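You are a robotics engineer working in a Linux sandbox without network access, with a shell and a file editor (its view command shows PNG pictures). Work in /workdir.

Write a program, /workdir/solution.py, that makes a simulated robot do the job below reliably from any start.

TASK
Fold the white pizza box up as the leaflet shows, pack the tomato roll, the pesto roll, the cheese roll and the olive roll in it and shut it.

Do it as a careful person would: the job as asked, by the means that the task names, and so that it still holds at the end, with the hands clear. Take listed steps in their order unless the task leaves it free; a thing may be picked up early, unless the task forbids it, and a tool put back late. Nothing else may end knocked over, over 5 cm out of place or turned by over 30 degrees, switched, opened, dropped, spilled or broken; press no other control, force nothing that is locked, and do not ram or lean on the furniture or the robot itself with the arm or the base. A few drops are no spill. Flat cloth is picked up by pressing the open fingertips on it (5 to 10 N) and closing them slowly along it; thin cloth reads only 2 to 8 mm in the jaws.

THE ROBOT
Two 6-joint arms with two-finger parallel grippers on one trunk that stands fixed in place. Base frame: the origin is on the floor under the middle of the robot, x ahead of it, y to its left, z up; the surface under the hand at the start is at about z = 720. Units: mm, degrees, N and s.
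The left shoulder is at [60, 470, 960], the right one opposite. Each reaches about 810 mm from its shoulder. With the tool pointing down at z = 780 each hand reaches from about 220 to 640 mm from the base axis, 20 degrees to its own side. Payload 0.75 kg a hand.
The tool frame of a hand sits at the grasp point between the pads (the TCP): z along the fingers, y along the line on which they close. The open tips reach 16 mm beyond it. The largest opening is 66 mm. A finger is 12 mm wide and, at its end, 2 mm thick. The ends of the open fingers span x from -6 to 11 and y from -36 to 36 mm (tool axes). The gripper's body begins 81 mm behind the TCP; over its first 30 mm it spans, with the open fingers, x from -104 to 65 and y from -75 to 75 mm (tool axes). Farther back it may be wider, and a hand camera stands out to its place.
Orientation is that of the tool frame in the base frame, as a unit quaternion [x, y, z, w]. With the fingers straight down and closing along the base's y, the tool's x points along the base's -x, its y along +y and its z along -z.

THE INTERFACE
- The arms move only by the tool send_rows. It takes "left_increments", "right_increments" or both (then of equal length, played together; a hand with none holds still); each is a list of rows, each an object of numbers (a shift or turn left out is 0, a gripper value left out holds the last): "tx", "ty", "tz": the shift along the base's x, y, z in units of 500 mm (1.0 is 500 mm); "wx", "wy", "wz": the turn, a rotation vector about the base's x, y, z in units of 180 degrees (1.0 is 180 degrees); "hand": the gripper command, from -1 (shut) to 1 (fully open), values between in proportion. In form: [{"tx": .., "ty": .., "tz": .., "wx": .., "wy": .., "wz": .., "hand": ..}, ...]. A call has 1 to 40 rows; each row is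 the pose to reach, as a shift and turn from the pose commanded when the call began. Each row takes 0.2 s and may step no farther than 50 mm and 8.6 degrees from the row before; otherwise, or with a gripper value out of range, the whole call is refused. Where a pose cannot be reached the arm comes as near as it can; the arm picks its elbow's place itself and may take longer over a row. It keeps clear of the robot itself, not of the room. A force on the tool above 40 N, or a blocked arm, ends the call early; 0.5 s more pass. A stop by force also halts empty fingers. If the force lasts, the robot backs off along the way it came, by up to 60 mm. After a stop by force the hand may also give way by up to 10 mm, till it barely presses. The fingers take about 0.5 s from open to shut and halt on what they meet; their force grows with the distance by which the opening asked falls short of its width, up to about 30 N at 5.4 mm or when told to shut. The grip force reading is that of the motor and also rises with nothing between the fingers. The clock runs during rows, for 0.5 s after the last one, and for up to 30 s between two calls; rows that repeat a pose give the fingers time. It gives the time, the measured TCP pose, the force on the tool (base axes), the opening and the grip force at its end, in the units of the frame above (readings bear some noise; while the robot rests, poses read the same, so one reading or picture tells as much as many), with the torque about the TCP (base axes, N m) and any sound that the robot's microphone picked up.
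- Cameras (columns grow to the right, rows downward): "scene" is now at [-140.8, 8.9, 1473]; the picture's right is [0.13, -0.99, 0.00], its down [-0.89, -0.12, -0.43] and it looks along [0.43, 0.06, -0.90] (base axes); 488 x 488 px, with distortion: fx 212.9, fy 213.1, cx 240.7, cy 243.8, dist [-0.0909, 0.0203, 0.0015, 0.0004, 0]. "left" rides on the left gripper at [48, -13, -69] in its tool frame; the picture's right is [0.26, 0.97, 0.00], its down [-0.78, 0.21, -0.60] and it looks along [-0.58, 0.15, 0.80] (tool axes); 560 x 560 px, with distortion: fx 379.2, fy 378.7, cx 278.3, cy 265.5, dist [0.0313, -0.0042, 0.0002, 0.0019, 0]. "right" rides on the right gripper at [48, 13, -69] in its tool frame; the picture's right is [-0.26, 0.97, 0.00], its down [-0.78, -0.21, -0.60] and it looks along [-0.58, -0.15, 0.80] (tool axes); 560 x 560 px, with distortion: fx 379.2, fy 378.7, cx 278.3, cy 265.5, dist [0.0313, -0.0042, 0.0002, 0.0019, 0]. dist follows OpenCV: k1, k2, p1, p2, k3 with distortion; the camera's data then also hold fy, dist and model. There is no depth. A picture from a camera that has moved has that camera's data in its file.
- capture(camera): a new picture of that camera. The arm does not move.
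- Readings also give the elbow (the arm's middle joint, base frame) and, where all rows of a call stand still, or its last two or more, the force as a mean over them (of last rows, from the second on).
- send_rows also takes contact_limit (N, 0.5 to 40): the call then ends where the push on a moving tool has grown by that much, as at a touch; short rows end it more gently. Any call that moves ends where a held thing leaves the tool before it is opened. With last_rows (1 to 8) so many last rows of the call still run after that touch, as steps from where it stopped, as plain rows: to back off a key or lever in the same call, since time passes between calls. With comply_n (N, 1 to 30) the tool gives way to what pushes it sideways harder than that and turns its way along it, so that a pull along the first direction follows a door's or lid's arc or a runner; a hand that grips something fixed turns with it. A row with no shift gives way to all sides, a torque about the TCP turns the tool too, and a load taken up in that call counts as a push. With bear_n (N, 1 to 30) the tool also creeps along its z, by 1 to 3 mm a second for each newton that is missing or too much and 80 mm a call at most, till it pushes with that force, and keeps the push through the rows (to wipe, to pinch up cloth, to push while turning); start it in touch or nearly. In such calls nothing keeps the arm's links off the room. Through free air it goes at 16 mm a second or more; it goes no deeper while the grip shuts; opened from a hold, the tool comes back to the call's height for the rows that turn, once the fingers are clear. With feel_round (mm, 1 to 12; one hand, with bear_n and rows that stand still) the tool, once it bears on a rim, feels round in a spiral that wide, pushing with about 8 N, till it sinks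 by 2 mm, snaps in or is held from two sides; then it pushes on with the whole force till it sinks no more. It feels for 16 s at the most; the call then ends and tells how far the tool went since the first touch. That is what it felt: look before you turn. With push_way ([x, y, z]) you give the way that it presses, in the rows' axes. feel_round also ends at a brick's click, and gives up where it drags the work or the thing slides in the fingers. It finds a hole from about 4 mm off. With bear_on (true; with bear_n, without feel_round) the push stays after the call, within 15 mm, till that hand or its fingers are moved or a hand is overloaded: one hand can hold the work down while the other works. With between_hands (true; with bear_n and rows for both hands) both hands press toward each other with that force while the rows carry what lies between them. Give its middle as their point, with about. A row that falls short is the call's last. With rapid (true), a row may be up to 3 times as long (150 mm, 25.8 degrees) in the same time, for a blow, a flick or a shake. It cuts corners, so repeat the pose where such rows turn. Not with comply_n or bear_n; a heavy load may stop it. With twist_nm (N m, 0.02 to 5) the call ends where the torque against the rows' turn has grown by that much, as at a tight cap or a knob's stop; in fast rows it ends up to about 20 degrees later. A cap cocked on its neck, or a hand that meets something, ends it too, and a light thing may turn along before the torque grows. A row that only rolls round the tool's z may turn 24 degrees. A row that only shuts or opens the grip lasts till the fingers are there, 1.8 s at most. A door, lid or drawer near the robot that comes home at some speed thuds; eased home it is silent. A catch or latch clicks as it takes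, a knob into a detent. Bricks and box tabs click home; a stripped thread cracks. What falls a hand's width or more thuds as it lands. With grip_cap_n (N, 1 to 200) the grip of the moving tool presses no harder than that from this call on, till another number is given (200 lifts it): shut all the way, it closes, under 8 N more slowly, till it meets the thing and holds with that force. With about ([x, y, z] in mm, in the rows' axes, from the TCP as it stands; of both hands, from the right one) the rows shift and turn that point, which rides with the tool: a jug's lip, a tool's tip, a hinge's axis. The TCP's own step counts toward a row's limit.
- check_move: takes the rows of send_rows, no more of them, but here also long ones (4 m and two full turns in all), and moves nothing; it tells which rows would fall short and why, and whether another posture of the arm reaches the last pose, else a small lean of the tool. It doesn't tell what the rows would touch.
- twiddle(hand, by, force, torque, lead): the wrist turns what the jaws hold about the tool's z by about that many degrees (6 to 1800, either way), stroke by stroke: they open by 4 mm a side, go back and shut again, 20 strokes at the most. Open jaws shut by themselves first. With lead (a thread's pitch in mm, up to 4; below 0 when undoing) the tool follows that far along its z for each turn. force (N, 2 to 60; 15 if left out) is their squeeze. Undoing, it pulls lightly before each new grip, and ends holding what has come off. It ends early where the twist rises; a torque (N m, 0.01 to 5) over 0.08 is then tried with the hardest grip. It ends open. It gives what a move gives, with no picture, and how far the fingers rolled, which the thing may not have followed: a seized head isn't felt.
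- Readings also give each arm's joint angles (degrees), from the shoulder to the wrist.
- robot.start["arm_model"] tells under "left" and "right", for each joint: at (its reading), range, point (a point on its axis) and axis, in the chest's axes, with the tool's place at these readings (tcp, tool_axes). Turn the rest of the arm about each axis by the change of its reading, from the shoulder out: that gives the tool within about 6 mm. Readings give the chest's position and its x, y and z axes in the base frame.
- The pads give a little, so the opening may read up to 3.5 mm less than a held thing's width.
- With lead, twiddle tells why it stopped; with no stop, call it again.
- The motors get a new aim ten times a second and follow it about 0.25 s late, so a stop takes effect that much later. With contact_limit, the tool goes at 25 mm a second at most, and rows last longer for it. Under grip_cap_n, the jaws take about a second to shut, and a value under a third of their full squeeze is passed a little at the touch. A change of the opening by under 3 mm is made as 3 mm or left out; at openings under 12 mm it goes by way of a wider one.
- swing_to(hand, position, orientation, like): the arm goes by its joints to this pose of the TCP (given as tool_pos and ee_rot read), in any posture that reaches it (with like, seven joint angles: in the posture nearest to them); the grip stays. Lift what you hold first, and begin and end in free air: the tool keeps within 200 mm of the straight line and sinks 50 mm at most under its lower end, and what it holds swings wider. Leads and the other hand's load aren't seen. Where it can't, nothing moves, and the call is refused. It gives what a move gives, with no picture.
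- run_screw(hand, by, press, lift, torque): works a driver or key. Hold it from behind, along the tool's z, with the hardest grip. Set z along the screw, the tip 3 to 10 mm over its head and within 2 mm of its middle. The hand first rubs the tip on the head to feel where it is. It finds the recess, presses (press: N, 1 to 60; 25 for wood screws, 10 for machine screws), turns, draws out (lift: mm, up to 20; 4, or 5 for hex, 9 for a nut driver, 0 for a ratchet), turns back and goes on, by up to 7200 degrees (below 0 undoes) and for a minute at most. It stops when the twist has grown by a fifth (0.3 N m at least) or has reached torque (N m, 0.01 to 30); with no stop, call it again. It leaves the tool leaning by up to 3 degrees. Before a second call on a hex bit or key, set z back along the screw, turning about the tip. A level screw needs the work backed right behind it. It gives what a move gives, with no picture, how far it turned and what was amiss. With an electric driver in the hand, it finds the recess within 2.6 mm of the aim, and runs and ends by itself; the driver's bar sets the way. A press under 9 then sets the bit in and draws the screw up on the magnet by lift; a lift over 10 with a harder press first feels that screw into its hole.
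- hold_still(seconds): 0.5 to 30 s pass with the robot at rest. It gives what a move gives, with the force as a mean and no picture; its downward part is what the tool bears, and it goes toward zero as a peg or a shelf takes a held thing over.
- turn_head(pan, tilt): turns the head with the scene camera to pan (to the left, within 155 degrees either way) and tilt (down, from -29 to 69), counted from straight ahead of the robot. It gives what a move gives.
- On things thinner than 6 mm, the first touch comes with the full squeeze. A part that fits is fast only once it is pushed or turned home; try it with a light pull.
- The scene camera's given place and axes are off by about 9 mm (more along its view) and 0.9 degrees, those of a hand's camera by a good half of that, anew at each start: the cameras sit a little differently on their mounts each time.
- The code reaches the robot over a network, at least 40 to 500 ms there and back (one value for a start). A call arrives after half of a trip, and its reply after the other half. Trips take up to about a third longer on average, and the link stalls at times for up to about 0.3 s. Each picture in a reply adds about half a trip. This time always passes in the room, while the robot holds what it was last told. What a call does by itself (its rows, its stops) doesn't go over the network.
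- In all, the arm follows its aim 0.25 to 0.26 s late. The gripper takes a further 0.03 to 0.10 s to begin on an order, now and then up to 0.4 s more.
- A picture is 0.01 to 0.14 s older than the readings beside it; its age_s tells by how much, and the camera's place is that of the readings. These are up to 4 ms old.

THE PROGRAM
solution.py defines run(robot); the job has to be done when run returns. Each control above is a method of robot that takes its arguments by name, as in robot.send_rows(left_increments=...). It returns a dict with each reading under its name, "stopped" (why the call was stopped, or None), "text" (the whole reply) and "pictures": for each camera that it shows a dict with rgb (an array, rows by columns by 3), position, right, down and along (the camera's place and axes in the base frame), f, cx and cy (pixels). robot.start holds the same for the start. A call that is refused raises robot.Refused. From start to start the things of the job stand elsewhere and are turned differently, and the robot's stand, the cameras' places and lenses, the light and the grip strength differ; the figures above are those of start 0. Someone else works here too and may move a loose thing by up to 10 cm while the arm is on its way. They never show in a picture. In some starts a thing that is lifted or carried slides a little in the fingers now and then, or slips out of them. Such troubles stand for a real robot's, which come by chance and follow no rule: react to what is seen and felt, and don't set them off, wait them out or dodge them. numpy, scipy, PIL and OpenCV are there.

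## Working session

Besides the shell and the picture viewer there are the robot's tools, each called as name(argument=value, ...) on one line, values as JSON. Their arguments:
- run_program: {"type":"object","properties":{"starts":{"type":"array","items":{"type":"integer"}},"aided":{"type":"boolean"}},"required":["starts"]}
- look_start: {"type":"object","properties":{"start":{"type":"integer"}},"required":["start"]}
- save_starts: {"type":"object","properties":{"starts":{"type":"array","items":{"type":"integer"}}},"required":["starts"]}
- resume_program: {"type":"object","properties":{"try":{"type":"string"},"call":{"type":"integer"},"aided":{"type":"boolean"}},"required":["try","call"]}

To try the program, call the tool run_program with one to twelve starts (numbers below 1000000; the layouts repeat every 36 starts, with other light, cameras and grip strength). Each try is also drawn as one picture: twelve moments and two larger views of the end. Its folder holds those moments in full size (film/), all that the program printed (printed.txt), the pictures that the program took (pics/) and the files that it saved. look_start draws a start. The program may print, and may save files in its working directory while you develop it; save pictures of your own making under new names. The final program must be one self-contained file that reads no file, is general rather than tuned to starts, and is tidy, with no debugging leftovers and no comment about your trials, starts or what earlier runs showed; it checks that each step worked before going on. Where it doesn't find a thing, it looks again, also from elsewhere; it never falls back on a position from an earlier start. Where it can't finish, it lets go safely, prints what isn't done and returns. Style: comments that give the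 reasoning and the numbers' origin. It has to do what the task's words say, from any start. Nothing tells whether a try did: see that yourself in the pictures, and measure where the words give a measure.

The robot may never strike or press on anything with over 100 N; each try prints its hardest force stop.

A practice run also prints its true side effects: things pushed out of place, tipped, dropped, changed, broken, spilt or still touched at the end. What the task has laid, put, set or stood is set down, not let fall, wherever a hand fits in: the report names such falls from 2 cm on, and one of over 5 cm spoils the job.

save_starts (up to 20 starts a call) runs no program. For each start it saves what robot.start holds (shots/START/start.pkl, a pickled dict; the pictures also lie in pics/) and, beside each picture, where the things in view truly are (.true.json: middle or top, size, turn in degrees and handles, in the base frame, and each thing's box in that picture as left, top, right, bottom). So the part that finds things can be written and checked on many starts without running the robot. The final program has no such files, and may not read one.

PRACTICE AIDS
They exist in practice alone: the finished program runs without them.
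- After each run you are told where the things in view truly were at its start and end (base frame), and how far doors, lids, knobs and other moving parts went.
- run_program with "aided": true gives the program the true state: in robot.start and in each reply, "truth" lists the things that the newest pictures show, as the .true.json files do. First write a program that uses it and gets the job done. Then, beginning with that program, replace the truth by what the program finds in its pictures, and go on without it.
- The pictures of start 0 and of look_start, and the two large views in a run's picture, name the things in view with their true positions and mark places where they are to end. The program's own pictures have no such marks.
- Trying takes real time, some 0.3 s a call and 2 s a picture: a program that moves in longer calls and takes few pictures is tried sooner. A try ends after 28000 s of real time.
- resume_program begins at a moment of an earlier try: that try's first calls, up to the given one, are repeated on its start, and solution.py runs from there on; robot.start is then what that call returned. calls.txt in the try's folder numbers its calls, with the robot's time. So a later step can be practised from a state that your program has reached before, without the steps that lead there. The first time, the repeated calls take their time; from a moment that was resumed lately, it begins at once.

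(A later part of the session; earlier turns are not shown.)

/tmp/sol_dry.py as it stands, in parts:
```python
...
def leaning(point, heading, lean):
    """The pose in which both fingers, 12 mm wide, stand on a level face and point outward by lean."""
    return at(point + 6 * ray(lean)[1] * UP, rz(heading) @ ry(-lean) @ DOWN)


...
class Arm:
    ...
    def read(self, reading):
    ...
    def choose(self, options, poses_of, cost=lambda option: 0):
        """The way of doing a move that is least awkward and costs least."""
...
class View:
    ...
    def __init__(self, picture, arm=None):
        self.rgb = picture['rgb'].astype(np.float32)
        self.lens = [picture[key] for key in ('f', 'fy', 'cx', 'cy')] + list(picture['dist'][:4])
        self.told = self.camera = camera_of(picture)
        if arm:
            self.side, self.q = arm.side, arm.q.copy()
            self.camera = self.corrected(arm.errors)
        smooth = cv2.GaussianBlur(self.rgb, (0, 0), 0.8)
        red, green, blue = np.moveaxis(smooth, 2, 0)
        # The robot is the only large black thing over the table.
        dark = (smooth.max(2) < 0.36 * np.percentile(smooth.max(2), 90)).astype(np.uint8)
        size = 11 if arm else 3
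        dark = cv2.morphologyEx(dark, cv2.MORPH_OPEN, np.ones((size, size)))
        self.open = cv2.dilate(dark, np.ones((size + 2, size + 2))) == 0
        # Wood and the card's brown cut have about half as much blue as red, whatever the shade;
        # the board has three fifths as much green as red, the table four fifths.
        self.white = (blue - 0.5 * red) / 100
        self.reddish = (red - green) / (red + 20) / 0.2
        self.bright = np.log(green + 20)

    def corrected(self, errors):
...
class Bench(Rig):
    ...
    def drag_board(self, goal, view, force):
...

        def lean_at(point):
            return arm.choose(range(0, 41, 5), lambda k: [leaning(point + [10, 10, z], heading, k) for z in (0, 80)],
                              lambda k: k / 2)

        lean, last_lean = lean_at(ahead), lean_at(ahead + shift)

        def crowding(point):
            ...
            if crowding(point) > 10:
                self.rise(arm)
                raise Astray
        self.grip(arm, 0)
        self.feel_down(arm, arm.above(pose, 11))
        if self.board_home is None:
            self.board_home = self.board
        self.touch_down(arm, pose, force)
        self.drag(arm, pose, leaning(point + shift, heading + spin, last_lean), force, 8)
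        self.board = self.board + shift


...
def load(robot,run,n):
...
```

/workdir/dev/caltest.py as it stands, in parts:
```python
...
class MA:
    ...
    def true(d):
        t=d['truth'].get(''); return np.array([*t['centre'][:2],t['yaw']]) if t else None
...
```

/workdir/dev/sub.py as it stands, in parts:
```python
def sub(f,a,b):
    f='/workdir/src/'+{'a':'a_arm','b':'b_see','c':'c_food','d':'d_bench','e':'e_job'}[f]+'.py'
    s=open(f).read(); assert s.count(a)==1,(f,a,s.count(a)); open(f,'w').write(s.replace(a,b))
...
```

```bash
cd /workdir && sed -n 262,300p src/e_job.py; cat dev/mk; cat dev/dry2.py | head -120; cat dev/dryall; cat dev/rig.py
```

```text
            self.grip(arm, 0, cap, rest=3)
            for lean in (-3, -6, 0):
                self.go(arm, self.across((-90.5, 8 + self.level), way[0], lean, way[1]), push=-4 * UP, rest=2)

        arm = self.right
        for cap in (6, 2.5):
            self.grip(arm, 0, cap, rest=5)
        for _ in range(5):
            rock(200)
            if arm.gap < 10:  # that is, three layers of card
                break
        rock(5)
        self.grip(arm, 18, rest=3)
        self.rise(arm)

    def press_front(self):
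        arm = self.right
        spin = arm.choose((90, -90), lambda k: [self.across((-87, 55), k)])
        self.land(arm, lambda: self.across((-87, 55), spin), 60, 4)
        for force in (10, 18):
            self.go(arm, self.across((-87, 53), spin), push=-force * UP, rest=2)
        self.rise(arm, 50)

    def lock_front(self):
        """The tabs click as they take."""
        self.clicks = 0
        for _ in range(5):
            with suppress(Astray):
                if self.box.angles['front wall'] < 80:
                    self.slide(self.spot_for('front wall'))
                    way = self.roll_front()
                else:
                    self.pinch(self.right, lambda: self.across((-90.5, 8), way[0], 0, way[1]), 70 * UP)
                self.seat_front(way)
                self.press_front()
                for arm in self.arms:
                    self.withdraw(arm)
                if self.clicks:
                    self.look(self.left)
#!/bin/bash
# mk [last step|-] [run call] : dev build ; mk final
cd /workdir
if [ "$1" = final ]; then cat src/*.py > solution.py; python3 -m py_compile solution.py; exit; fi
cat src/*.py dev/rig.py > solution.py
[ -n "$X" ] && cat dev/$X.py >> solution.py
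[ -z "$1" -o "$1" = - ] && echo "LAST=None" >> solution.py || echo "LAST='$1'" >> solution.py
[ -z "$2" ] && echo "RESUME=None" >> solution.py || echo "RESUME=('$2',$3)" >> solution.py
python3 -m py_compile solution.py
"""Kinematic dry run of the new program: vision is replaced by the expected outcome."""
import sys,pickle,os,json,glob
sys.path.insert(0,'/workdir/dev')
from dry import Mock
s=sys.argv[1]; st=pickle.load(open(f'/workdir/shots/{s}/start.pkl','rb'))
T={t['name']:t for f in glob.glob(f'/workdir/shots/{s}/pics/*.true.json') for t in json.load(open(f))['things']}
os.makedirs('/tmp/dry',exist_ok=True); os.chdir('/tmp/dry')
exec(compile(open(os.environ.get('SOL','/workdir/solution.py')).read(),'solution','exec'))
RESUME=LAST=None; VERBOSE=False
ROLLPOS=[np.array(T[k+' roll']['centre'],float) for k in ROLLS]; PACKED=[]
def cal(self,arm):
    if arm is self.left: b=T['white pizza box']; self.box=Box(np.add([*b['centre'][:2],b['yaw']],eval(os.environ.get('OFF','0'))))
    n=0
    for p in islice(self.viewpoints(arm,place(self.box.spot,[0,-20,0])),7): self.move_to(arm,p); n+=1
    if n<7: print('DRY WARN few views',arm.side,n)
Bench.calibrate=cal
Bench.find_table_edge=lambda self:setattr(self,'edge',int(os.environ.get('EDGE') or {0:290,5:298,14:298,20:298,26:302,29:286,33:286,19:342,21:338,34:342}.get(int(s),242)))
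def look(self,arm,*creases,or_else=None):
    if or_else is SHUT: self.box=self.box.but(angles=or_else)
    self.move_to(arm,next(self.viewpoints(arm,self.box.crease(creases[0] if creases else 'floor')[0])))
    if creases and self.box.angles[creases[0]]<1: self.expect(creases[0],15)
Bench.look=look
Bench.shoot=lambda self,arm:None
Bench.hover=lambda self,arm,pose_of,opening:self.move_to(arm,pose_of(),opening)
def lab(self): self.move_to(self.right,next(self.viewpoints(self.right,place(self.board,[0,0,12]))))
Bench.look_at_board=lab
def find_rolls(view,middle,reach): return [('tomato',middle)] if reach==60 else []
Job.packed_rolls=lambda self:(self.look(self.right),list(PACKED))[1]
def nxt(self): self.look_at_board(); return [place(self.board,[45*(-1)**k,45*(-1)**(k//2),12]) for k in range(len(PACKED),4)]
Job.loose_rolls=nxt
_mr=Job.move_roll
def mr(self,source,slot,others): Arm.gap=property(lambda a:47,lambda a,v:0); _mr(self,source,slot,others); del Arm.gap; PACKED.append(place(self.box.spot,[*slot,3])); return True
Job.move_roll=mr
_sf=Job.seat_front
def sf(self,*a): _sf(self,*a); self.clicks=2
Job.seat_front=sf
m=Mock(st); run(m); print('DRY OK',m.n,'calls',round(m.t),'s')
#!/bin/bash
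cd /workdir; cat src/*.py dev/rig.py > /tmp/sol_dry.py
seq 0 35 | SOL=/tmp/sol_dry.py xargs -P${P:-1} -I{} sh -c 'python3 dev/dry2.py {} 2>&1 | grep -E "FAILED|WARN|Error" | sed "s/^/{}: /"' > /tmp/dry.out 2>&1; echo done >> /tmp/dry.out


# ===== dev harness
import pickle,os,sys,glob,time,traceback
np.set_printoptions(precision=1,suppress=True,linewidth=200)
DRY=os.getcwd()=='/tmp/dry'
TRUE={'near side':'left side','far side':'right side','near front ear':'left front ear','far front ear':'right front ear','near back ear':'left back ear','far back ear':'right back ear','near wing':'left lid wing','far wing':'right lid wing'}
SHORT={n:''.join(w[0] for w in n.split()).upper() for n in PANELS if n!='floor'}; SHORT.update({'far wing':'FWG','near wing':'NWG'})
class Spy:
    def __init__(s,robot,n=0):
        s.r=robot; s.start=robot.start; s.Refused=robot.Refused; s.n=n; s.T={}; s.now={}; s.note(robot.start); s.views=[]; s.clock=0; s.calls=[]
    def note(s,r):
        s.last=r; s.clock=r.get('clock',getattr(s,'clock',0))
        if 'truth' in r:
            t=r['truth']; t=t['things'] if isinstance(t,dict) else t
            s.now={x['name'].replace('white pizza box','').strip():x for x in t}; s.T.update(s.now)
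    def __getattr__(s,k):
        f=getattr(s.r,k)
        def g(**kw):
            r=f(**kw); s.n+=1; s.note(r)
            s.calls.append((s.n,k,sys._getframe(1).f_code.co_name,[x.name for x in traceback.extract_stack()][-7:-1],{a:b for a,b in r.items() if a not in('pictures','truth')},{a:(t.get('now'),t.get('centre'),t.get('yaw')) for a,t in s.now.items()}))
            snd=[l for l in r['text'].split('\n') if 'heard' in l or 'approached as far' in l]
            if snd or r['stopped']: print('  !',s.n,[x.name for x in traceback.extract_stack() if x.name not in('send','play','go','g','<module>')][-2:],(r['stopped'] or '')[:60],[l[:60] for l in snd])
            return r
        return g
    def angles(s): return {n:s.now[TRUE.get(n,n)]['now'] for n in SHORT if TRUE.get(n,n) in s.now and 'now' in s.now[TRUE.get(n,n)]}
    def state(s):
        b=s.now.get('')
        return (f"{b['centre'][:2]} y{b['yaw']:.0f} " if b else '')+' '.join(f'{SHORT[n]}{a:.0f}' for n,a in s.angles().items() if abs(a)>.5)
def watch(cls,name,after):
    f=getattr(cls,name)
    def g(self,*a,**k):
        r=f(self,*a,**k); after(self,r,*a); return r
    g.__name__=name; setattr(cls,name,g)
def _shot(job,view,arm):
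    s=job.robot; s.views.append(dict(n=s.n,side=arm.side,q=arm.q.copy(),errors=arm.errors.copy(),spot=job.box.spot,angles=job.box.angles,board=job.board,truth=s.now,pic=dict(s.last['pictures'][arm.side],rgb=cv2.imencode('.jpg',np.ascontiguousarray(s.last['pictures'][arm.side]['rgb'][...,::-1]),[cv2.IMWRITE_JPEG_QUALITY,97,cv2.IMWRITE_JPEG_SAMPLING_FACTOR,cv2.IMWRITE_JPEG_SAMPLING_FACTOR_444])[1]),why=[x.name for x in traceback.extract_stack()][-6:-2]))
def _look(job,r,arm,*creases):
    s=job.robot; A=s.angles(); b=s.now.get(''); d=job.box.spot-[*b['centre'][:2],b['yaw']] if b else job.box.spot
    print(f" {s.n}look{arm.side[0]} {d.round().astype(int)}",*[f"{SHORT[n]}{job.box.angles[n]:.0f}/{A.get(n,np.nan):.0f}" for n in creases],end=';')
    if not DRY: save(job)
def _op(name):
    def f(job,r,*a):
        s=job.robot; F=[np.linalg.norm(c[4][h+'_contact_force']) for c in s.calls[-14:] if name in c[3] and 'left_contact_force' in c[4] for h in ('left','right')]
        m=[c[5].get(TRUE.get(a[0],a[0]),[0])[0] or 0 for c in s.calls[-9:]] if a and isinstance(a[0],str) else []
        print(f' {name}'+(f'(F{max(F):.0f}'+(f' max{max(m):.0f}' if m else '')+')' if F else ''),end='')
    return f
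watch(Bench,'shoot',_shot); watch(Bench,'look',_look)
watch(Bench,'calibrate',lambda job,r,arm:print(f' {job.robot.n}cal',arm.errors[:6],job.box.spot,end=';'))
watch(Bench,'find_table_edge',lambda job,r:print(' edge',job.edge,end=';'))
watch(Bench,'look_at_board',lambda job,r:print(f' {job.robot.n}board',job.board.round(),job.robot.now.get('serving board',{}).get('centre','')[:2],end=';'))
for _n in ('nip','sweep','bend','roll_front','seat_front','lift_lid','move_roll','close_lid'): watch(Job,_n,_op(_n))
for _n in ('drag_box','carry_by_side','survey_box','survey_board','drag_board'): watch(Bench,_n,_op(_n))
def save(job):
    s=job.robot; job.robot=None
    state=dict(job.__dict__,arms=None,**{a.side:dict({k:v for k,v in a.__dict__.items() if k!='other'},lens={k:v for k,v in a.lens.__dict__.items() if k in('lens','open')}) for a in job.arms},box=(job.box.spot,job.box.angles))
    job.robot=s; pickle.dump(state,open(f'ck_{s.n}.pkl','wb'))
def load(robot,run,n):
    job=Job.__new__(Job); st=pickle.load(open(glob.glob(f'/workdir/runs/{run}*')[0]+f'/ck_{n}.pkl','rb')); job.__dict__=st
    for h in ('left','right'): a=Arm.__new__(Arm); a.__dict__=st[h]; setattr(job,h,a)
    for h in ('left','right'):
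        a=st[h]; v=View.__new__(View)
        if hasattr(a,'lens'): v.__dict__=a.lens
        else:
            V=[d for d in pickle.load(open(glob.glob(f'/workdir/runs/064_start{run.split("start")[1]}')[0]+'/views.pkl','rb')) if d['side']==h][:7]; v=View(V[0]['pic'],a)
            for d in V: v.open|=View(d['pic'],a).open
            c,ax=camera_of(V[0]['pic']); p,t=forward(h,V[0]['q']); a.mount=t.T@(c-p),t.T@ax
        a.lens=v
    job.arms=job.left,job.right; job.left.other,job.right.other=job.right,job.left; job.box=Box(*st['box']); job.robot=Spy(robot,n); return job
def drive(job,steps):
    s=job.robot
    try:
        for step in steps:
            job.stage=step.__name__; step(); job.done=step.__name__; save(job); print(f'\n== {step.__name__} ck{s.n} t{s.clock:.0f} {s.state() if VERBOSE else ""}')
        for arm in job.arms: job.withdraw(arm)
        print('END',s.state())
    except Exception as e:
        print('\nFAILED',s.n,repr(e),[f'{x.name}:{x.lineno}' for x in traceback.extract_tb(e.__traceback__)][1:],s.state())
    finally:
        if not DRY: pickle.dump(s.views,open('views.pkl','wb')); pickle.dump(s.calls,open('calls.pkl','wb'))
VERBOSE=True
def run(robot):
    job=load(robot,*RESUME) if RESUME else Job(Spy(robot))
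    steps=list(job.steps()); names=[f.__name__ for f in steps]
    first=0 if not RESUME else names.index(job.stage)+(job.stage==job.done) if job.stage in names else 2
    drive(job,steps[first:names.index(LAST)+1 if LAST else None])
```

```bash
cd /workdir && cat src/*.py dev/rig.py > /tmp/sol_dry.py; time SOL=/tmp/sol_dry.py python3 dev/dry2.py 26 2>&1 | tail -20; python3 - <<'E'
import json,glob
for s in (0,12,21,26):
    T={t['name']:t for f in glob.glob(f'/workdir/shots/{s}/pics/*.true.json') for t in json.load(open(f))['things']}
    print(s,T['serving board'])
E
ls runs | grep -E "start(26|62|98|134|170)$"
```

```text
== make_room ck35 t83 
 drag_box(F1) nip(F1 max0) sweep(F1 max0) carry_by_side(F1) nip(F1 max0) carry_by_side(F1) sweep(F1 max0)
== raise_sides ck119 t250 
 carry_by_side(F1) bend(F1 max0) bend(F1 max0) bend(F1 max0) bend(F1 max0)
== turn_in_ears ck188 t393 
 nip(F1 max0)
== start_inner_wall ck202 t417 
 carry_by_side(F1) roll_front(F1) seat_front(F1)
== lock_front ck257 t530 
 nip(F1 max0) lift_lid(F1 max0)
== raise_back ck284 t588 
 bend(F1 max0) bend(F1 max0) bend(F1 max0)
== fold_lid_flaps ck323 t683 
 move_roll(F1) move_roll(F1) move_roll(F1) move_roll(F1)
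== pack ck380 t791 
 close_lid(F1)
== shut ck420 t871 
 drag_box(F1)
FAILED 431 GiveUp('the right hand cannot reach [541.  56. 748.]') ['put_board_back:1851', 'slide_board:1252', 'g:1901', 'drag_board:1269', 'lean_at:1266', 'choose:331'] 
DRY OK 431 calls 896 s
061_start26
062_start26
063_start26
064_start26
083_start26
084_start26
real	0m19.008s
user	0m18.492s
sys	0m0.464s
Traceback (most recent call last):
  File "<stdin>", line 4, in <module>
KeyError: 'serving board'
```

```bash
cd /workdir && python3 - <<'E'
import json,glob
for s in range(36):
    T={t['name']:t for f in glob.glob(f'/workdir/shots/{s}/pics/*.true.json') for t in json.load(open(f))['things']}
    import numpy as np
    R=np.array([T[k+' roll']['centre'] for k in ('tomato','pesto','cheese','olive') if k+' roll' in T])
    print(s,R.mean(0).round(), [k for k in T if 'roll' not in k and 'box' not in k])
E
grep -h "board" runs/084_start26/printed.txt | head; grep -h -o "board \[[^;]*;" runs/06*_start26/printed.txt | head
```

```text
0 [478. -13. 742.] []
1 [ 385. -211.  742.] ['serving board']
2 [ 335. -228.  742.] ['serving board', 'teal gym shorts']
3 [ 330. -276.  742.] ['serving board', 'teal gym shorts']
4 [450. -78. 742.] ['serving board']
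5 [ 498. -135.  742.] ['serving board']
6 [ 311. -137.  742.] ['serving board']
7 [ 458. -140.  742.] ['serving board']
8 [461. -86. 742.] ['serving board']
9 [ 365. -170.  742.] ['serving board', 'teal gym shorts']
10 [ 406. -142.  742.] ['serving board']
11 [ 419. -140.  742.] ['serving board']
12 [459. -30. 742.] ['serving board']
13 [351. -64. 742.] ['serving board']
14 [ 454. -134.  742.] ['serving board']
15 [ 402. -136.  742.] ['serving board']
16 [ 452. -218.  742.] ['serving board']
17 [ 463. -124.  742.] ['serving board']
18 [422. -50. 742.] []
19 [497. -52. 742.] ['serving board']
20 [464. -56. 742.] ['serving board']
21 [475. -17. 742.] ['serving board']
22 [399. -76. 742.] ['serving board']
23 [ 401. -164.  742.] ['serving board']
24 [ 448. -172.  742.] ['serving board', 'teal gym shorts']
25 [ 472. -101.  742.] ['serving board']
26 [473.   1. 742.] ['serving board']
27 [ 385. -122.  742.] ['serving board']
28 [ 427. -136.  742.] ['serving board']
29 [ 511. -103.  742.] ['serving board']
30 [ 464. -119.  742.] []
31 [ 435. -170.  742.] ['serving board']
32 [ 387. -101.  742.] ['serving board']
33 [ 487. -163.  742.] ['serving board']
34 [513. -92. 742.] ['serving board']
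35 [ 348. -244.  742.] ['serving board']
 survey_box survey_board 20cal [-0.   0.3 -0.6 -2.3  2.3 -0.4] [505.5 380.6  33.9]; 33cal [ 0.6  0.2 -0.8 -0.4 -0.2  2.5] [505.9 379.5  34.4]; edge 286.0;
 37board [482.   4. -18.] [473.0, 1.0]; 39board [480.   5. -18.] [473.0, 1.0]; drag_board(F28) 55board [ 391. -288.  -19.] [391.0, -290.0];
 440lookr [-2  1  1]; 445board [ 389. -287.  -18.] [391.0, -290.0]; move_roll(F26) 461lookr [-2  2  1]; 466board [ 387. -289.  -18.] [391.0, -290.0]; move_roll(F28) 482lookr [-2  2  1]; 487board [ 388. -288.  -18.] [391.0, -290.0]; move_roll(F25) 503lookr [-2  2  1]; 508board [ 389. -287.  -18.] [391.0, -290.0]; 513lookr [-2  2  1]; 518board [ 387. -289.  -18.] [391.0, -290.0]; 525lookr [-2  2  1]; 530board [ 388. -288.  -18.] [391.0, -290.0]; 537lookr [-2  1  1]; 542board [ 389. -287.  -18.] [391.0, -290.0]; 547lookr [-2  2  1]; 552board [ 387. -289.  -18.] [391.0, -290.0]; 557lookr [-2  2  1]; 562board [ 388. -288.  -18.] [391.0, -290.0]; 569lookr [-2  1  1]; 574board [ 389. -287.  -18.] [391.0, -290.0]; 579lookr [-2  2  1]; 584board [ 387. -289.  -18.] [391.0, -290.0]; 589lookr [-2  2  1]; 594board [ 388. -288.  -18.] [391.0, -290.0];
board [479.   4. -18.] [473.0, 1.0];
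board [469.   6. -18.] [473.0, 1.0];
board [ 418. -273.  -16.] [405.0, -275.0];
board [ 402. -266.  -22.] [399.0, -279.0];
board [ 410. -284.  -17.] [399.0, -286.0];
board [480.   4. -18.] [473.0, 1.0];
board [469.   8. -18.] [473.0, 1.0];
board [ 500. -287.   -6.] [403.0, -281.0];
board [ 314. -278.  -19.] [305.0, -280.0];
board [ 314. -278.  -19.] [305.0, -280.0];
```

```bash
cd /workdir && cat dev/sub.py && python3 - <<'E'
exec(open('/workdir/dev/sub.py').read())
sub('d','''        def lean_at(point):
            return arm.choose(range(0, 41, 5), lambda k: [leaning(point + [10, 10, z], heading, k) for z in (0, 80)],
                              lambda k: k / 2)

        lean, last_lean = lean_at(ahead), lean_at(ahead + shift)
''','''        def reach(shares):
            """The largest of these shares of the way that the hand reaches, and its lean there."""
            return arm.choose(product(shares, range(0, 41, 5)),
                              lambda w: [leaning(ahead + w[0] * shift + [10, 10, z], heading, w[1])
                                         for z in (0, 80)], lambda w: w[1] / 2 - 1000 * w[0])

        (_, lean), (share, last_lean) = reach([0]), reach([1, 0.9, 0.8, 0.6])
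''')
sub('d','''leaning(point + shift, heading + spin, last_lean), force, 8)
        self.board = self.board + shift''','''leaning(point + share * shift, heading + spin, last_lean), force, 8)
        self.board = self.board + share * shift''')
sub('b','''        self.bright = np.log(green + 20)
''','')
E
grep -n "bright" src/*.py dev/*.py | head; cat src/*.py dev/rig.py > /tmp/sol_dry.py; time SOL=/tmp/sol_dry.py python3 dev/dry2.py 26 2>&1 | tail -4; dev/mk final
```

```text
def sub(f,a,b):
    f='/workdir/src/'+{'a':'a_arm','b':'b_see','c':'c_food','d':'d_bench','e':'e_job'}[f]+'.py'
    s=open(f).read(); assert s.count(a)==1,(f,a,s.count(a)); open(f,'w').write(s.replace(a,b))
def cut(f,a,b,new):
    "replace from a up to (not including) b"
    f='/workdir/src/'+{'a':'a_arm','b':'b_see','c':'c_food','d':'d_bench','e':'e_job'}[f]+'.py'
    s=open(f).read(); assert s.count(a)==1,(f,a,s.count(a)); i=s.index(a); j=s.index(b,i); open(f,'w').write(s[:i]+new+s[j:])
src/d_bench.py:117:        """The nearest line along y from which on the head's picture is a third brighter."""
src/d_bench.py:123:        brightness, x = np.log(rgb[..., 0] + 10), grid[:-3, 0, 0] + 6 - off
src/d_bench.py:124:        rise = np.median(brightness[3:] - brightness[:-3], 1)
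dev/d5.py:5:    for images in ([v.reddish],(v.reddish,v.bright,-v.bright),(v.reddish,v.bright),(v.reddish,v.bright*.6,-v.bright*.6)):
 drag_box(F1) drag_board(F1) drag_board(F1)
== put_board_back ck453 t935 
END 
DRY OK 455 calls 940 s
real	0m18.965s
user	0m18.665s
sys	0m0.447s
```

run_program(starts=[1008,1034])

```text
start 1008: the program ran to its end; ended at 1260 s after 577 calls; force stops 1, the hardest at 40 N; side effects: none; picture: runs/110_start1008/film.png
truly, at the start (base frame, mm): white pizza box middle [465.0, 350.0, 721.0], turned 6.0 degrees; tomato roll middle [543.0, -3.0, 742.0], turned -38.0 degrees; white pizza box inside top [465.0, 351.0, 723.0], turned 6.0 degrees; pesto roll middle [472.0, 52.0, 742.0], turned 42.0 degrees; cheese roll middle [484.0, -79.0, 742.0], turned 122.0 degrees; olive roll middle [413.0, -23.0, 742.0], turned -158.0 degrees; white pizza box left side middle [341.0, 337.0, 721.0], turned to 0.0 degrees (shut 90.0, open 0.0); white pizza box left front ear middle [353.0, 218.0, 721.0], turned to -0.0 degrees (shut 90.0, open 0.0); white pizza box front wall middle [477.0, 230.0, 721.0], turned to -0.0 degrees (shut 90.0, open 0.0); white pizza box wall top middle [480.0, 202.0, 721.0], turned to -0.0 degrees (shut 90.0, open 0.0); white pizza box inner wall middle [483.0, 173.0, 721.0], turned to -0.0 degrees (shut 90.0, open 0.0); white pizza box left back ear middle [329.0, 456.0, 721.0], turned to 0.0 degrees (shut 90.0, open 0.0); serving board middle [478.0, -13.0, 726.0], turned -38.0 degrees; white pizza box back wall middle [453.0, 469.0, 721.0], turned to -0.0 degrees (shut 90.0, open 0.0); white pizza box right side middle [589.0, 362.0, 721.0], turned to 0.0 degrees (shut 90.0, open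 0.0); white pizza box right front ear middle [601.0, 243.0, 721.0], turned to -0.0 degrees (shut 90.0, open 0.0)
truly, at the end (base frame, mm): white pizza box middle [418.0, 259.0, 721.0], turned -1.0 degrees; white pizza box back wall middle [419.0, 354.0, 747.0], turned to 87.6 degrees (shut 90.0, open 0.0); white pizza box lid middle [418.0, 266.0, 769.0], turned to 94.5 degrees (shut 90.0, open 0.0); white pizza box left lid wing middle [323.0, 265.0, 749.0], turned to 88.4 degrees (shut 90.0, open 0.0); white pizza box left side middle [319.0, 260.0, 747.0], turned to 90.3 degrees (shut 90.0, open 0.0); white pizza box right lid wing middle [513.0, 261.0, 749.0], turned to 88.0 degrees (shut 90.0, open 0.0); white pizza box right side middle [517.0, 257.0, 747.0], turned to 89.6 degrees (shut 90.0, open 0.0); white pizza box wall top middle [416.0, 168.0, 773.0], turned to 88.3 degrees (shut 90.0, open 0.0); white pizza box left front ear middle [347.0, 169.0, 747.0], turned to 89.6 degrees (shut 90.0, open 0.0); white pizza box lid flap middle [416.0, 176.0, 745.0], turned to 85.3 degrees (shut 90.0, open 0.0); white pizza box front wall middle [416.0, 164.0, 747.0], turned to 89.4 degrees (shut 90.0, open 0.0)
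truly, parts that move: white pizza box left side turns from 90 (shut) to 0 (open) degrees: 0 at the start, 0 to 152.6 on the way, 90.3 at the end; white pizza box left front ear turns from 90 (shut) to 0 (open) degrees: -0 at the start, -46 to 152.3 on the way, 89.6 at the end; white pizza box front wall turns from 90 (shut) to 0 (open) degrees: -0 at the start, -1.9 to 90.5 on the way, 89.4 at the end; white pizza box wall top turns from 90 (shut) to 0 (open) degrees: -0 at the start, -0.1 to 97.9 on the way, 88.3 at the end; white pizza box inner wall turns from 90 (shut) to 0 (open) degrees: -0 at the start, -0.1 to 109.2 on the way, 90.9 at the end; white pizza box left back ear turns from 90 (shut) to 0 (open) degrees: 0 at the start, -46.5 to 157.6 on the way, 89.5 at the end; white pizza box back wall turns from 90 (shut) to 0 (open) degrees: -0 at the start, -1.4 to 90.5 on the way, 87.6 at the end; white pizza box right side turns from 90 (shut) to 0 (open) degrees: 0 at the start, 0 to 149.6 on the way, 89.6 at the end
The box is folded, packed and shut.

start 1034: the program ran to its end; ended at 1112 s after 489 calls; force stops 3, the hardest at 45 N; side effects: roll board was pushed out of place; picture: runs/110_start1034/film.png
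truly, at the start (base frame, mm): white pizza box middle [510.0, 374.0, 721.0], turned 34.0 degrees; tomato roll middle [505.0, -56.0, 742.0], turned -108.0 degrees; white pizza box inside top [509.0, 375.0, 723.0], turned 34.0 degrees; pesto roll middle [532.0, 29.0, 742.0], turned -28.0 degrees; cheese roll middle [413.0, -27.0, 742.0], turned 52.0 degrees; olive roll middle [441.0, 59.0, 742.0], turned 132.0 degrees; white pizza box left side middle [406.0, 305.0, 721.0], turned to 0.0 degrees (shut 90.0, open 0.0); white pizza box left back ear middle [340.0, 404.0, 721.0], turned to 0.0 degrees (shut 90.0, open 0.0); serving board middle [473.0, 1.0, 726.0], turned -108.0 degrees; white pizza box left front ear middle [472.0, 205.0, 721.0], turned to -0.0 degrees (shut 90.0, open 0.0); white pizza box back wall middle [444.0, 474.0, 721.0], turned to -0.0 degrees (shut 90.0, open 0.0); white pizza box front wall middle [576.0, 274.0, 721.0], turned to -0.0 degrees (shut 90.0, open 0.0); white pizza box left lid wing middle [283.0, 509.0, 721.0], turned to 0.0 degrees (shut 90.0, open 0.0); white pizza box wall top middle [592.0, 250.0, 721.0], turned to -0.0 degrees (shut 90.0, open 0.0); white pizza box lid middle [380.0, 569.0, 721.0], turned to 0.0 degrees (shut 90.0, open 0.0); white pizza box inner wall middle [608.0, 226.0, 721.0], turned to -0.0 degrees (shut 90.0, open 0.0)
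truly, at the end (base frame, mm): white pizza box middle [423.0, 37.0, 721.0], turned -1.0 degrees; tomato roll middle [431.0, -345.0, 742.0], turned -107.0 degrees; white pizza box inside top [423.0, 39.0, 723.0], turned -1.0 degrees; pesto roll middle [457.0, -259.0, 742.0], turned -27.0 degrees; cheese roll middle [339.0, -318.0, 742.0], turned 53.0 degrees; olive roll middle [365.0, -231.0, 742.0], turned 133.0 degrees; white pizza box lid flap middle [426.0, 323.0, 869.0], turned to 16.7 degrees (shut 90.0, open 0.0); white pizza box left lid wing middle [311.0, 251.0, 793.0], turned to 0.3 degrees (shut 90.0, open 0.0); white pizza box lid middle [425.0, 247.0, 791.0], turned to 33.0 degrees (shut 90.0, open 0.0); serving board middle [398.0, -289.0, 726.0], turned -107.0 degrees; white pizza box right lid wing middle [540.0, 248.0, 793.0], turned to 0.1 degrees (shut 90.0, open 0.0); white pizza box left back ear middle [353.0, 129.0, 747.0], turned to 90.1 degrees (shut 90.0, open 0.0); white pizza box back wall middle [424.0, 157.0, 726.0], turned to 9.7 degrees (shut 90.0, open 0.0)
truly, parts that move: white pizza box left side turns from 90 (shut) to 0 (open) degrees: 0 at the start, 0 to 140.7 on the way, 89.1 at the end; white pizza box left back ear turns from 90 (shut) to 0 (open) degrees: 0 at the start, -9.9 to 157.4 on the way, 90.1 at the end; white pizza box left front ear turns from 90 (shut) to 0 (open) degrees: -0 at the start, -9.7 to 154.3 on the way, 89.6 at the end; white pizza box back wall turns from 90 (shut) to 0 (open) degrees: -0 at the start, -0.6 to 12.4 on the way, 9.7 at the end; white pizza box front wall turns from 90 (shut) to 0 (open) degrees: -0 at the start, -2 to 91.5 on the way, 89.4 at the end; white pizza box left lid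 wing turns from 90 (shut) to 0 (open) degrees: 0 at the start, 0 to 0.4 on the way, 0.3 at the end; white pizza box wall top turns from 90 (shut) to 0 (open) degrees: -0 at the start, -0.2 to 96.7 on the way, 86.8 at the end; white pizza box lid turns from 90 (shut) to 0 (open) degrees: 0 at the start, 0 to 76.4 on the way, 33 at the end
Not done, from "raise back" on: the back wall does not stay folded
```

View /workdir/runs/110_start1034/film.png

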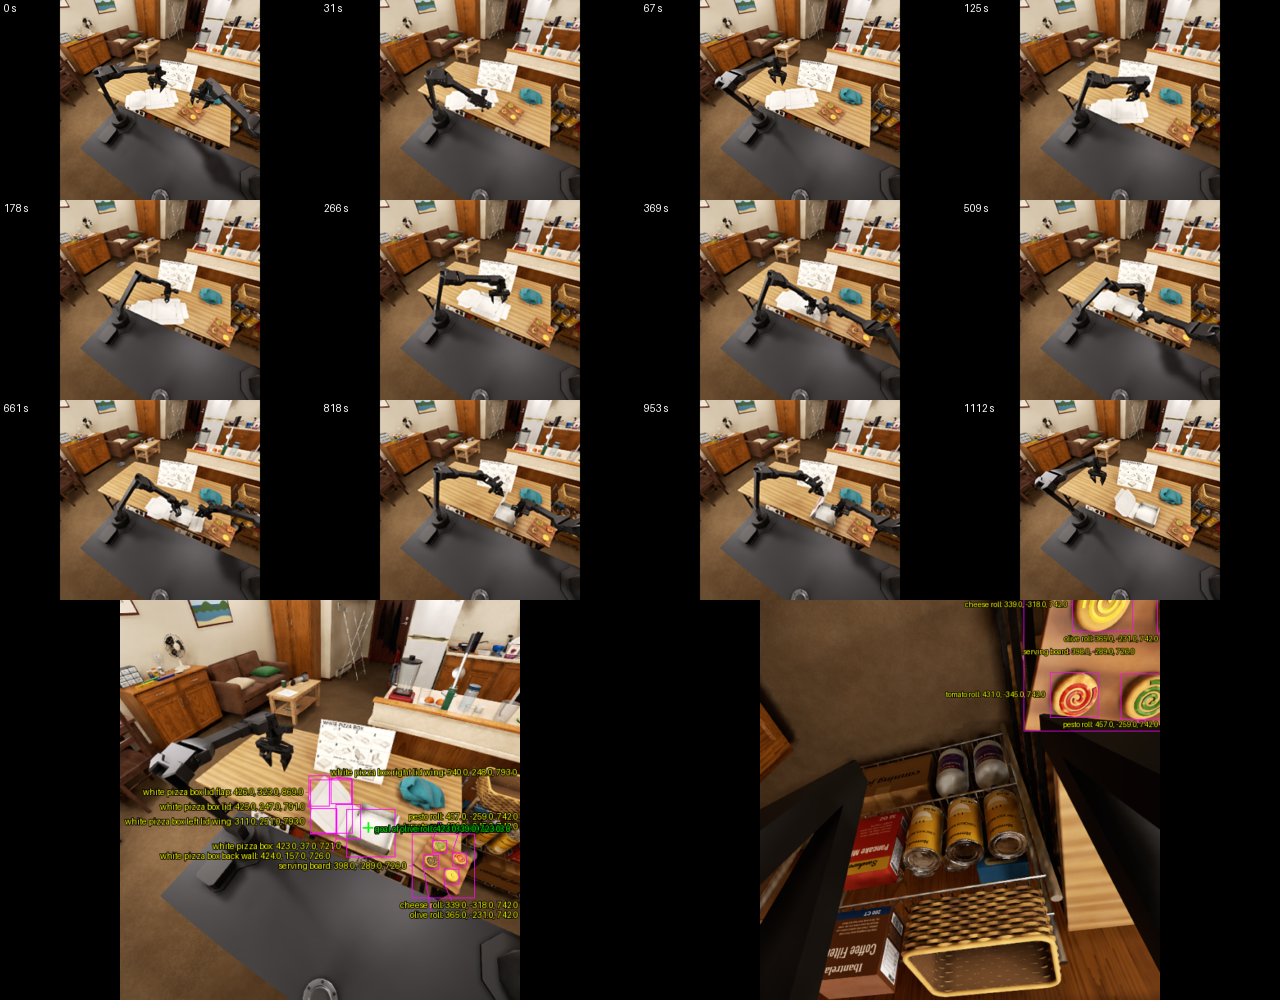

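```bash
cd /workdir; ls runs/110_start1034 runs/110_start1034/pics | head -20; sed -n 330,489p runs/110_start1034/calls.txt | cut -c1-110 | head -30; grep -h -o "lift_lid([^)]*)[^;]*;" runs/10*/printed.txt runs/09*/printed.txt| cut -c1-90 | head -60
```

```text
runs/110_start1034:
calls.txt
film
film.png
pics
printed.txt
solution.py

runs/110_start1034/pics:
000_left.json
000_left.png
000_right.json
000_right.png
000_scene.json
000_scene.png
004_scene.json
004_scene.png
007_scene.json
007_scene.png
009_left.json
330 671.1 s send_rows
331 678.4 s send_rows
332 681.1 s send_rows
333 689.8 s send_rows
334 692.5 s send_rows
335 696.0 s send_rows
336 697.1 s send_rows
337 698.2 s send_rows
338 700.0 s send_rows
339 701.8 s send_rows
340 703.1 s send_rows
341 705.0 s send_rows
342 706.9 s send_rows
343 708.4 s send_rows
344 709.6 s send_rows
345 711.0 s send_rows
346 712.2 s send_rows
347 713.7 s send_rows
348 715.5 s send_rows
349 716.8 s send_rows
350 718.1 s send_rows
351 719.6 s send_rows
352 721.2 s send_rows
353 725.7 s send_rows
354 725.9 s capture
355 727.6 s send_rows
356 728.9 s send_rows
357 730.0 s send_rows
358 731.0 s send_rows
359 732.4 s send_rows
lift_lid(F29 max0) 417lookl [7 6 1] BW34/34 L-1/nan LF23/nan;
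lift_lid(F18 max0) 411lookl [ 4 -1  0] BW35/34 L-1/nan LF12/nan;
lift_lid(F26 max0) 415lookl [ 0 -4 -1] BW34/34 L-1/nan LF18/nan;
lift_lid(F26 max0) 400lookl [10  5  1] BW35/34 L-2/nan LF15/nan;
lift_lid(F27 max0) 388lookl [-1 -2 -1] BW35/34 L-1/nan LF21/nan;
lift_lid(F30 max0) 406lookl [-2 -3  1] BW35/34 L-2/nan LF12/nan;
lift_lid(F18 max0) 374lookl [ 2  4 -1] BW33/33 L3/nan LF13/nan;
lift_lid(F26 max0) 389lookl [-3  5  0] BW36/35 L-2/nan LF18/nan;
lift_lid(F33 max0) 375lookl [1 3 0] BW35/34 L-2/nan LF15/nan;
lift_lid(F30 max0) 457lookl [1 6 0] BW35/34 L-1/nan LF14/nan;
lift_lid(F30 max0) 419lookl [ 1 -3 -1] BW35/36 L-1/nan LF12/nan;
lift_lid(F25 max0) 394lookl [-5  3  0] BW36/35 L-2/nan LF12/nan;
lift_lid(F25 max0) 442lookl [3 4 1] BW34/34 L-1/nan LF19/nan;
lift_lid(F28 max0) 401lookl [1 0 1] BW34/34 L8/nan LF12/nan;
lift_lid(F29 max0) 388lookl [-2  0  1] BW35/34 L-1/nan LF12/nan;
lift_lid(F20 max0) 384lookl [ 4 -5 -1] BW34/34 L2/nan LF9/nan;
lift_lid(F30 max0) 419lookl [-8 -1  1] BW30/27 L1/nan LF14/nan;
lift_lid(F27 max0) 425lookl [1 2 1] BW34/36 L0/nan LF18/nan;
lift_lid(F28 max0) 429lookl [ 6 -3  0] BW34/34 L-1/nan LF12/nan;
lift_lid(F31 max0) 448lookl [-2  5  0] BW35/35 L-1/nan LF15/nan;
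lift_lid(F30 max0) 372lookl [-4  3  1] BW35/34 L-3/nan LF15/nan;
lift_lid(F18 max0) 388lookl [-2 -3 -1] BW35/34 L-2/nan LF12/nan;
```

```bash
cd /workdir && sed -i 's/^VERBOSE=True/VERBOSE=False/' dev/rig.py && grep -n "VERBOSE" dev/rig.py | tail -1; dev/mk -
```

```text
80:VERBOSE=False
```

run_program(starts=[1034,109,127,129,142,120,113,137], aided=true)

```text
start 1034: the program ran to its end; ended at 1230 s after 594 calls; force stops 2, the hardest at 45 N; side effects: none; picture: runs/111_start1034/film.png
truly, at the start (base frame, mm): white pizza box middle [510.0, 374.0, 721.0], turned 34.0 degrees; tomato roll middle [505.0, -56.0, 742.0], turned -108.0 degrees; white pizza box inside top [509.0, 375.0, 723.0], turned 34.0 degrees; pesto roll middle [532.0, 29.0, 742.0], turned -28.0 degrees; cheese roll middle [413.0, -27.0, 742.0], turned 52.0 degrees; olive roll middle [441.0, 59.0, 742.0], turned 132.0 degrees; white pizza box left side middle [406.0, 305.0, 721.0], turned to 0.0 degrees (shut 90.0, open 0.0); white pizza box left back ear middle [340.0, 404.0, 721.0], turned to 0.0 degrees (shut 90.0, open 0.0); serving board middle [473.0, 1.0, 726.0], turned -108.0 degrees; white pizza box left front ear middle [472.0, 205.0, 721.0], turned to -0.0 degrees (shut 90.0, open 0.0); white pizza box back wall middle [444.0, 474.0, 721.0], turned to -0.0 degrees (shut 90.0, open 0.0); white pizza box front wall middle [576.0, 274.0, 721.0], turned to -0.0 degrees (shut 90.0, open 0.0); white pizza box left lid wing middle [283.0, 509.0, 721.0], turned to 0.0 degrees (shut 90.0, open 0.0); white pizza box wall top middle [592.0, 250.0, 721.0], turned to -0.0 degrees (shut 90.0, open 0.0); white pizza box lid middle [380.0, 569.0, 721.0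], turned to 0.0 degrees (shut 90.0, open 0.0); white pizza box inner wall middle [608.0, 226.0, 721.0], turned to -0.0 degrees (shut 90.0, open 0.0)
truly, at the end (base frame, mm): white pizza box left back ear middle [352.0, 350.0, 747.0], turned to 89.5 degrees (shut 90.0, open 0.0); white pizza box back wall middle [423.0, 352.0, 747.0], turned to 87.6 degrees (shut 90.0, open 0.0); white pizza box lid middle [421.0, 264.0, 769.0], turned to 94.5 degrees (shut 90.0, open 0.0); white pizza box left lid wing middle [325.0, 264.0, 749.0], turned to 88.0 degrees (shut 90.0, open 0.0); white pizza box left side middle [321.0, 260.0, 747.0], turned to 89.6 degrees (shut 90.0, open 0.0); white pizza box right lid wing middle [516.0, 259.0, 749.0], turned to 88.0 degrees (shut 90.0, open 0.0); white pizza box right side middle [520.0, 254.0, 747.0], turned to 89.6 degrees (shut 90.0, open 0.0); white pizza box wall top middle [418.0, 166.0, 773.0], turned to 88.1 degrees (shut 90.0, open 0.0); white pizza box lid flap middle [418.0, 174.0, 745.0], turned to 85.3 degrees (shut 90.0, open 0.0); white pizza box inner wall middle [418.0, 170.0, 748.0], turned to 91.1 degrees (shut 90.0, open 0.0); white pizza box front wall middle [418.0, 163.0, 747.0], turned to 89.4 degrees (shut 90.0, open 0.0)
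truly, parts that move: white pizza box left side turns from 90 (shut) to 0 (open) degrees: 0 at the start, 0 to 140 on the way, 89.6 at the end; white pizza box left back ear turns from 90 (shut) to 0 (open) degrees: 0 at the start, -8.6 to 155 on the way, 89.5 at the end; white pizza box left front ear turns from 90 (shut) to 0 (open) degrees: -0 at the start, -8.4 to 153.9 on the way, 89.6 at the end; white pizza box back wall turns from 90 (shut) to 0 (open) degrees: -0 at the start, -0.5 to 90.5 on the way, 87.6 at the end; white pizza box front wall turns from 90 (shut) to 0 (open) degrees: -0 at the start, -2 to 91.5 on the way, 89.4 at the end; white pizza box left lid wing turns from 90 (shut) to 0 (open) degrees: 0 at the start, 0 to 150.6 on the way, 88 at the end; white pizza box wall top turns from 90 (shut) to 0 (open) degrees: -0 at the start, -0.2 to 96.8 on the way, 88.1 at the end; white pizza box lid turns from 90 (shut) to 0 (open) degrees: 0 at the start, -6.6 to 94.5 on the way, 94.5 at the end
;  ! 151 ['fold', 'nip'] stopped in row 16 (left hand): the force on the tool passed  []
 nip(F30 max11) 156lookl [-3  4  1] NS10/11; carry_by_side(F28) 166lookl [-3  4  0];  ! 177 ['fold', 'sweep'] stopped in row 30 (left hand): the force on the tool passed  []
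 sweep(F28 max140) 183lookl [-3  6  0] NS83/83 NFE-1/-1 NBE-2/-1;
== raise_sides ck185 t373 
 carry_by_side(F24) 195lookl [-3  4  0]; bend(F24 max154) 212lookl [-4  5  1] NFE88/88; bend(F22 max155) 223lookl [-4  6  0] NBE89/87; bend(F14 max149) 242lookl [-4  4  0] FFE88/88; bend(F21 max154) 254lookl [-4  4  0] FBE88/88;
== turn_in_ears ck256 t539 
 nip(F34 max27) 272lookl [-4  5  1] IW7/9; nip(F35 max40) 288lookl [-4  5  0] IW15/18;
== start_inner_wall ck288 t594 
 carry_by_side(F28) 298lookl [-3  4  1]; 306lookr [-1  3  1];  ! 321 ['roll_front', 'trace'] stopped in row 5 (right hand): the held thing left the tool; []
  ! 322 ['roll_front', 'trace'] stopped in row 10 (right hand): the held thing left the tool []
 roll_front(F33)  ! 332 ['seat_front', 'rock']  ['heard: click, click']
 seat_front(F29) 353lookl [-3  4  0];
== lock_front ck353 t723 
 nip(F34 max34) 369lookl [-3  4  1] LF13/nan; 376lookl [-2  4  1]; lift_lid(F26 max0) 386lookl [-1  4  1] BW35/34 L1/nan LF12/nan;
== raise_back ck386 t798 
 389lookl [-2  5  0];  ! 390 ['move_to', 'travel']  ['left hand out of reach, approached as far as the arm can: ro']
  ! 391 ['move_to', 'rise']  ['left hand out of reach, approached as far as the arm can: ro']
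 bend(F19 max151) 403lookl [-1  6  1] FWG87/nan BW33/nan; 406lookl [-2  5  0]; bend(F26 max151) 417lookl [-4  5  1] NWG90/nan BW33/34; 420lookl [-1  3  1]; 422lookl [-1  7  1] LF-4/-3 BW33/nan; bend(F23 max130) 433lookl [-5  8  0] LF79/76;
== fold_lid_flaps ck437 t932 
 439lookr [-3  1  1]; 442board [ 401. -287.   72.] [401.0, -289.0]; move_roll(F26) 458lookr [-2  3  1]; 463board [ 402. -283.   74.] [401.0, -289.0]; move_roll(F24) 479lookr [-2  2  0]; 482board [ 403. -285.   74.] [401.0, -289.0]; move_roll(F25) 498lookr [-3  3  0]; 501board [ 401. -287.   74.] [401.0, -289.0]; move_roll(F22) 517lookr [-3  3  0];
== pack ck518 t1068 
 521lookl [-4  3  0] BW33/34 L0/nan LF75/nan; close_lid(F19) 564lookl [1 8 0] L91/93 BW90/nan LF52/87;
== shut ck564 t1170 
 drag_box(F22) 575lookl [-2  6  1]; 578board [ 403. -285.   73.] [401.0, -289.0]; drag_board(F31) 592board [470.   7.  72.] [474.0, 5.0];
== put_board_back ck592 t1224 
END [420.0, 257.0] y-2 WT88 BW88 L94 FS90 FWG88 FBE90 NS90 NWG88 NFE90 NBE90

start 109: the program ran to its end; ended at 1375 s after 589 calls; force stops 3, the hardest at 40 N; side effects: none; picture: runs/111_start109/film.png
truly, at the start (base frame, mm): white pizza box middle [388.0, 190.0, 721.0], turned 5.0 degrees; tomato roll middle [343.0, -262.0, 742.0], turned -176.0 degrees; white pizza box inside top [388.0, 192.0, 723.0], turned 5.0 degrees; pesto roll middle [433.0, -256.0, 742.0], turned -96.0 degrees; cheese roll middle [337.0, -166.0, 742.0], turned -16.0 degrees; olive roll middle [427.0, -160.0, 742.0], turned 64.0 degrees; white pizza box front wall middle [399.0, 71.0, 721.0], turned to -0.0 degrees (shut 90.0, open 0.0); white pizza box wall top middle [402.0, 42.0, 721.0], turned to -0.0 degrees (shut 90.0, open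 0.0); white pizza box left front ear middle [275.0, 59.0, 721.0], turned to -0.0 degrees (shut 90.0, open 0.0); white pizza box inner wall middle [404.0, 14.0, 721.0], turned to -0.0 degrees (shut 90.0, open 0.0); white pizza box left side middle [264.0, 179.0, 721.0], turned to 0.0 degrees (shut 90.0, open 0.0); white pizza box right front ear middle [523.0, 82.0, 721.0], turned to -0.0 degrees (shut 90.0, open 0.0); serving board middle [385.0, -211.0, 726.0], turned -176.0 degrees; white pizza box right side middle [513.0, 201.0, 721.0], turned to 0.0 degrees (shut 90.0, open 0.0); white pizza box back wall middle [378.0, 309.0, 721.0], turned to -0.0 degrees (shut 90.0, open 0.0); white pizza box left back ear middle [254.0, 298.0, 721.0], turned to 0.0 degrees (shut 90.0, open 0.0)
truly, at the end (base frame, mm): white pizza box middle [418.0, 30.0, 721.0], turned 0.0 degrees; serving board middle [389.0, -212.0, 726.0], turned -176.0 degrees; teal gym shorts middle [659.0, -324.0, 754.0], its own corners (two of the hem, then the upper outer ends) [[613.0, -314.0, 721.0], [622.0, -443.0, 721.0], [726.0, -442.0, 725.0], [752.0, -294.0, 722.0]], the middle of its top edge [679.0, -400.0, 721.0], 18% lying open; white pizza box back wall middle [418.0, 125.0, 747.0], turned to 87.6 degrees (shut 90.0, open 0.0)
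truly, parts that move: white pizza box front wall turns from 90 (shut) to 0 (open) degrees: -0 at the start, -2.4 to 90.9 on the way, 89.4 at the end; white pizza box wall top turns from 90 (shut) to 0 (open) degrees: -0 at the start, -0.1 to 97.5 on the way, 88.3 at the end; white pizza box left front ear turns from 90 (shut) to 0 (open) degrees: -0 at the start, -10.9 to 153.7 on the way, 89.6 at the end; white pizza box inner wall turns from 90 (shut) to 0 (open) degrees: -0 at the start, -0.1 to 109 on the way, 90.9 at the end; white pizza box left side turns from 90 (shut) to 0 (open) degrees: 0 at the start, 0 to 141.2 on the way, 89.6 at the end; white pizza box right front ear turns from 90 (shut) to 0 (open) degrees: -0 at the start, -28.1 to 151.5 on the way, 89.6 at the end; white pizza box right side turns from 90 (shut) to 0 (open) degrees: 0 at the start, 0 to 148.2 on the way, 89.7 at the end; white pizza box back wall turns from 90 (shut) to 0 (open) degrees: -0 at the start, -0.8 to 90.5 on the way, 87.6 at the end
10/10; sweep(F28 max148) 102lookl [2 3 0] FS88/88 FFE-15/-13 FBE-14/-13; carry_by_side(F28) 114lookl [1 2 0];  ! 125 ['fold', 'nip'] stopped in row 17 (left hand): the force on the tool passed  []
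 nip(F29 max13) 130lookl [ 1  1 -1] NS13/13; carry_by_side(F28) 140lookl [ 2  2 -1];  ! 151 ['fold', 'sweep'] stopped in row 29 (left hand): the force on the tool passed  []
 sweep(F28 max141) 157lookl [1 4 0] NS85/84 NFE-1/-1 NBE-2/-1;
== raise_sides ck159 t368 
 carry_by_side(F25) 169lookl [3 2 0]; bend(F25 max154) 186lookl [ 2  2 -1] NFE87/87; bend(F24 max158) 197lookl [2 3 0] NBE89/88; bend(F22 max152) 216lookl [1 3 0] FFE88/88; bend(F18 max157) 228lookl [ 1  3 -1] FBE88/87;
== turn_in_ears ck230 t558 
 nip(F33 max28) 246lookl [1 2 0] IW7/10;  ! 257 ['fold', 'nip'] stopped in row 16 (left hand): the force on the tool passed  []
 nip(F33 max13) 262lookl [1 3 0] IW8/10; carry_by_side(F22) 272lookl [1 2 0]; nip(F33 max41) 288lookl [1 2 0] IW15/18;
== start_inner_wall ck288 t674 
 carry_by_side(F28) 298lookl [ 0  2 -1]; 306lookr [ 3  1 -1];  ! 321 ['roll_front', 'trace'] stopped in row 14 (right hand): the held thing left the tool []
  ! 323 ['lock_front', 'roll_front'] stopped in row 3 (right hand): the held thing left the tool; []
 roll_front(F31)  ! 335 ['seat_front', 'rock']  ['heard: click, click']
 seat_front(F31) 353lookl [1 3 0];
== lock_front ck353 t819 
 nip(F32 max34) 369lookl [1 2 0] LF13/nan; 376lookl [0 2 0]; lift_lid(F17 max0) 386lookl [0 1 0] BW35/35 L-1/nan LF12/nan;
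== raise_back ck386 t904 
 389lookl [0 2 0]; bend(F24 max149) 401lookl [0 6 0] FWG87/nan BW35/nan; 404lookl [1 4 0]; bend(F28 max152) 415lookl [ 0  2 -1] NWG90/nan BW34/nan; 418lookl [-1  1  0]; 420lookl [1 5 0] LF-2/-2 BW34/nan; bend(F26 max129) 431lookl [-1  2  0] LF76/nan;
== fold_lid_flaps ck435 t1051 
 437lookr [1 0 0]; 440board [ 386. -258.    4.] [384.0, -259.0]; move_roll(F29) 456lookr [1 0 0]; 459board [ 385. -258.    3.] [384.0, -259.0]; move_roll(F27) 475lookr [1 0 0]; 478board [ 384. -258.    4.] [384.0, -259.0]; move_roll(F29) 494lookr [1 0 0]; 497board [ 385. -258.    4.] [384.0, -259.0]; move_roll(F25) 513lookr [ 0 -1  0];
== pack ck514 t1204 
 516lookl [-1  2  0] BW34/33 L-2/-1 LF75/nan; close_lid(F20) 559lookl [ 1  0 -1] L93/92 BW88/nan LF90/89;
== shut ck559 t1316 
 drag_box(F29) 570lookl [1 2 0]; 573board [ 384. -258.    4.] [384.0, -259.0]; drag_board(F32) 587board [ 389. -211.    5.] [389.0, -212.0];
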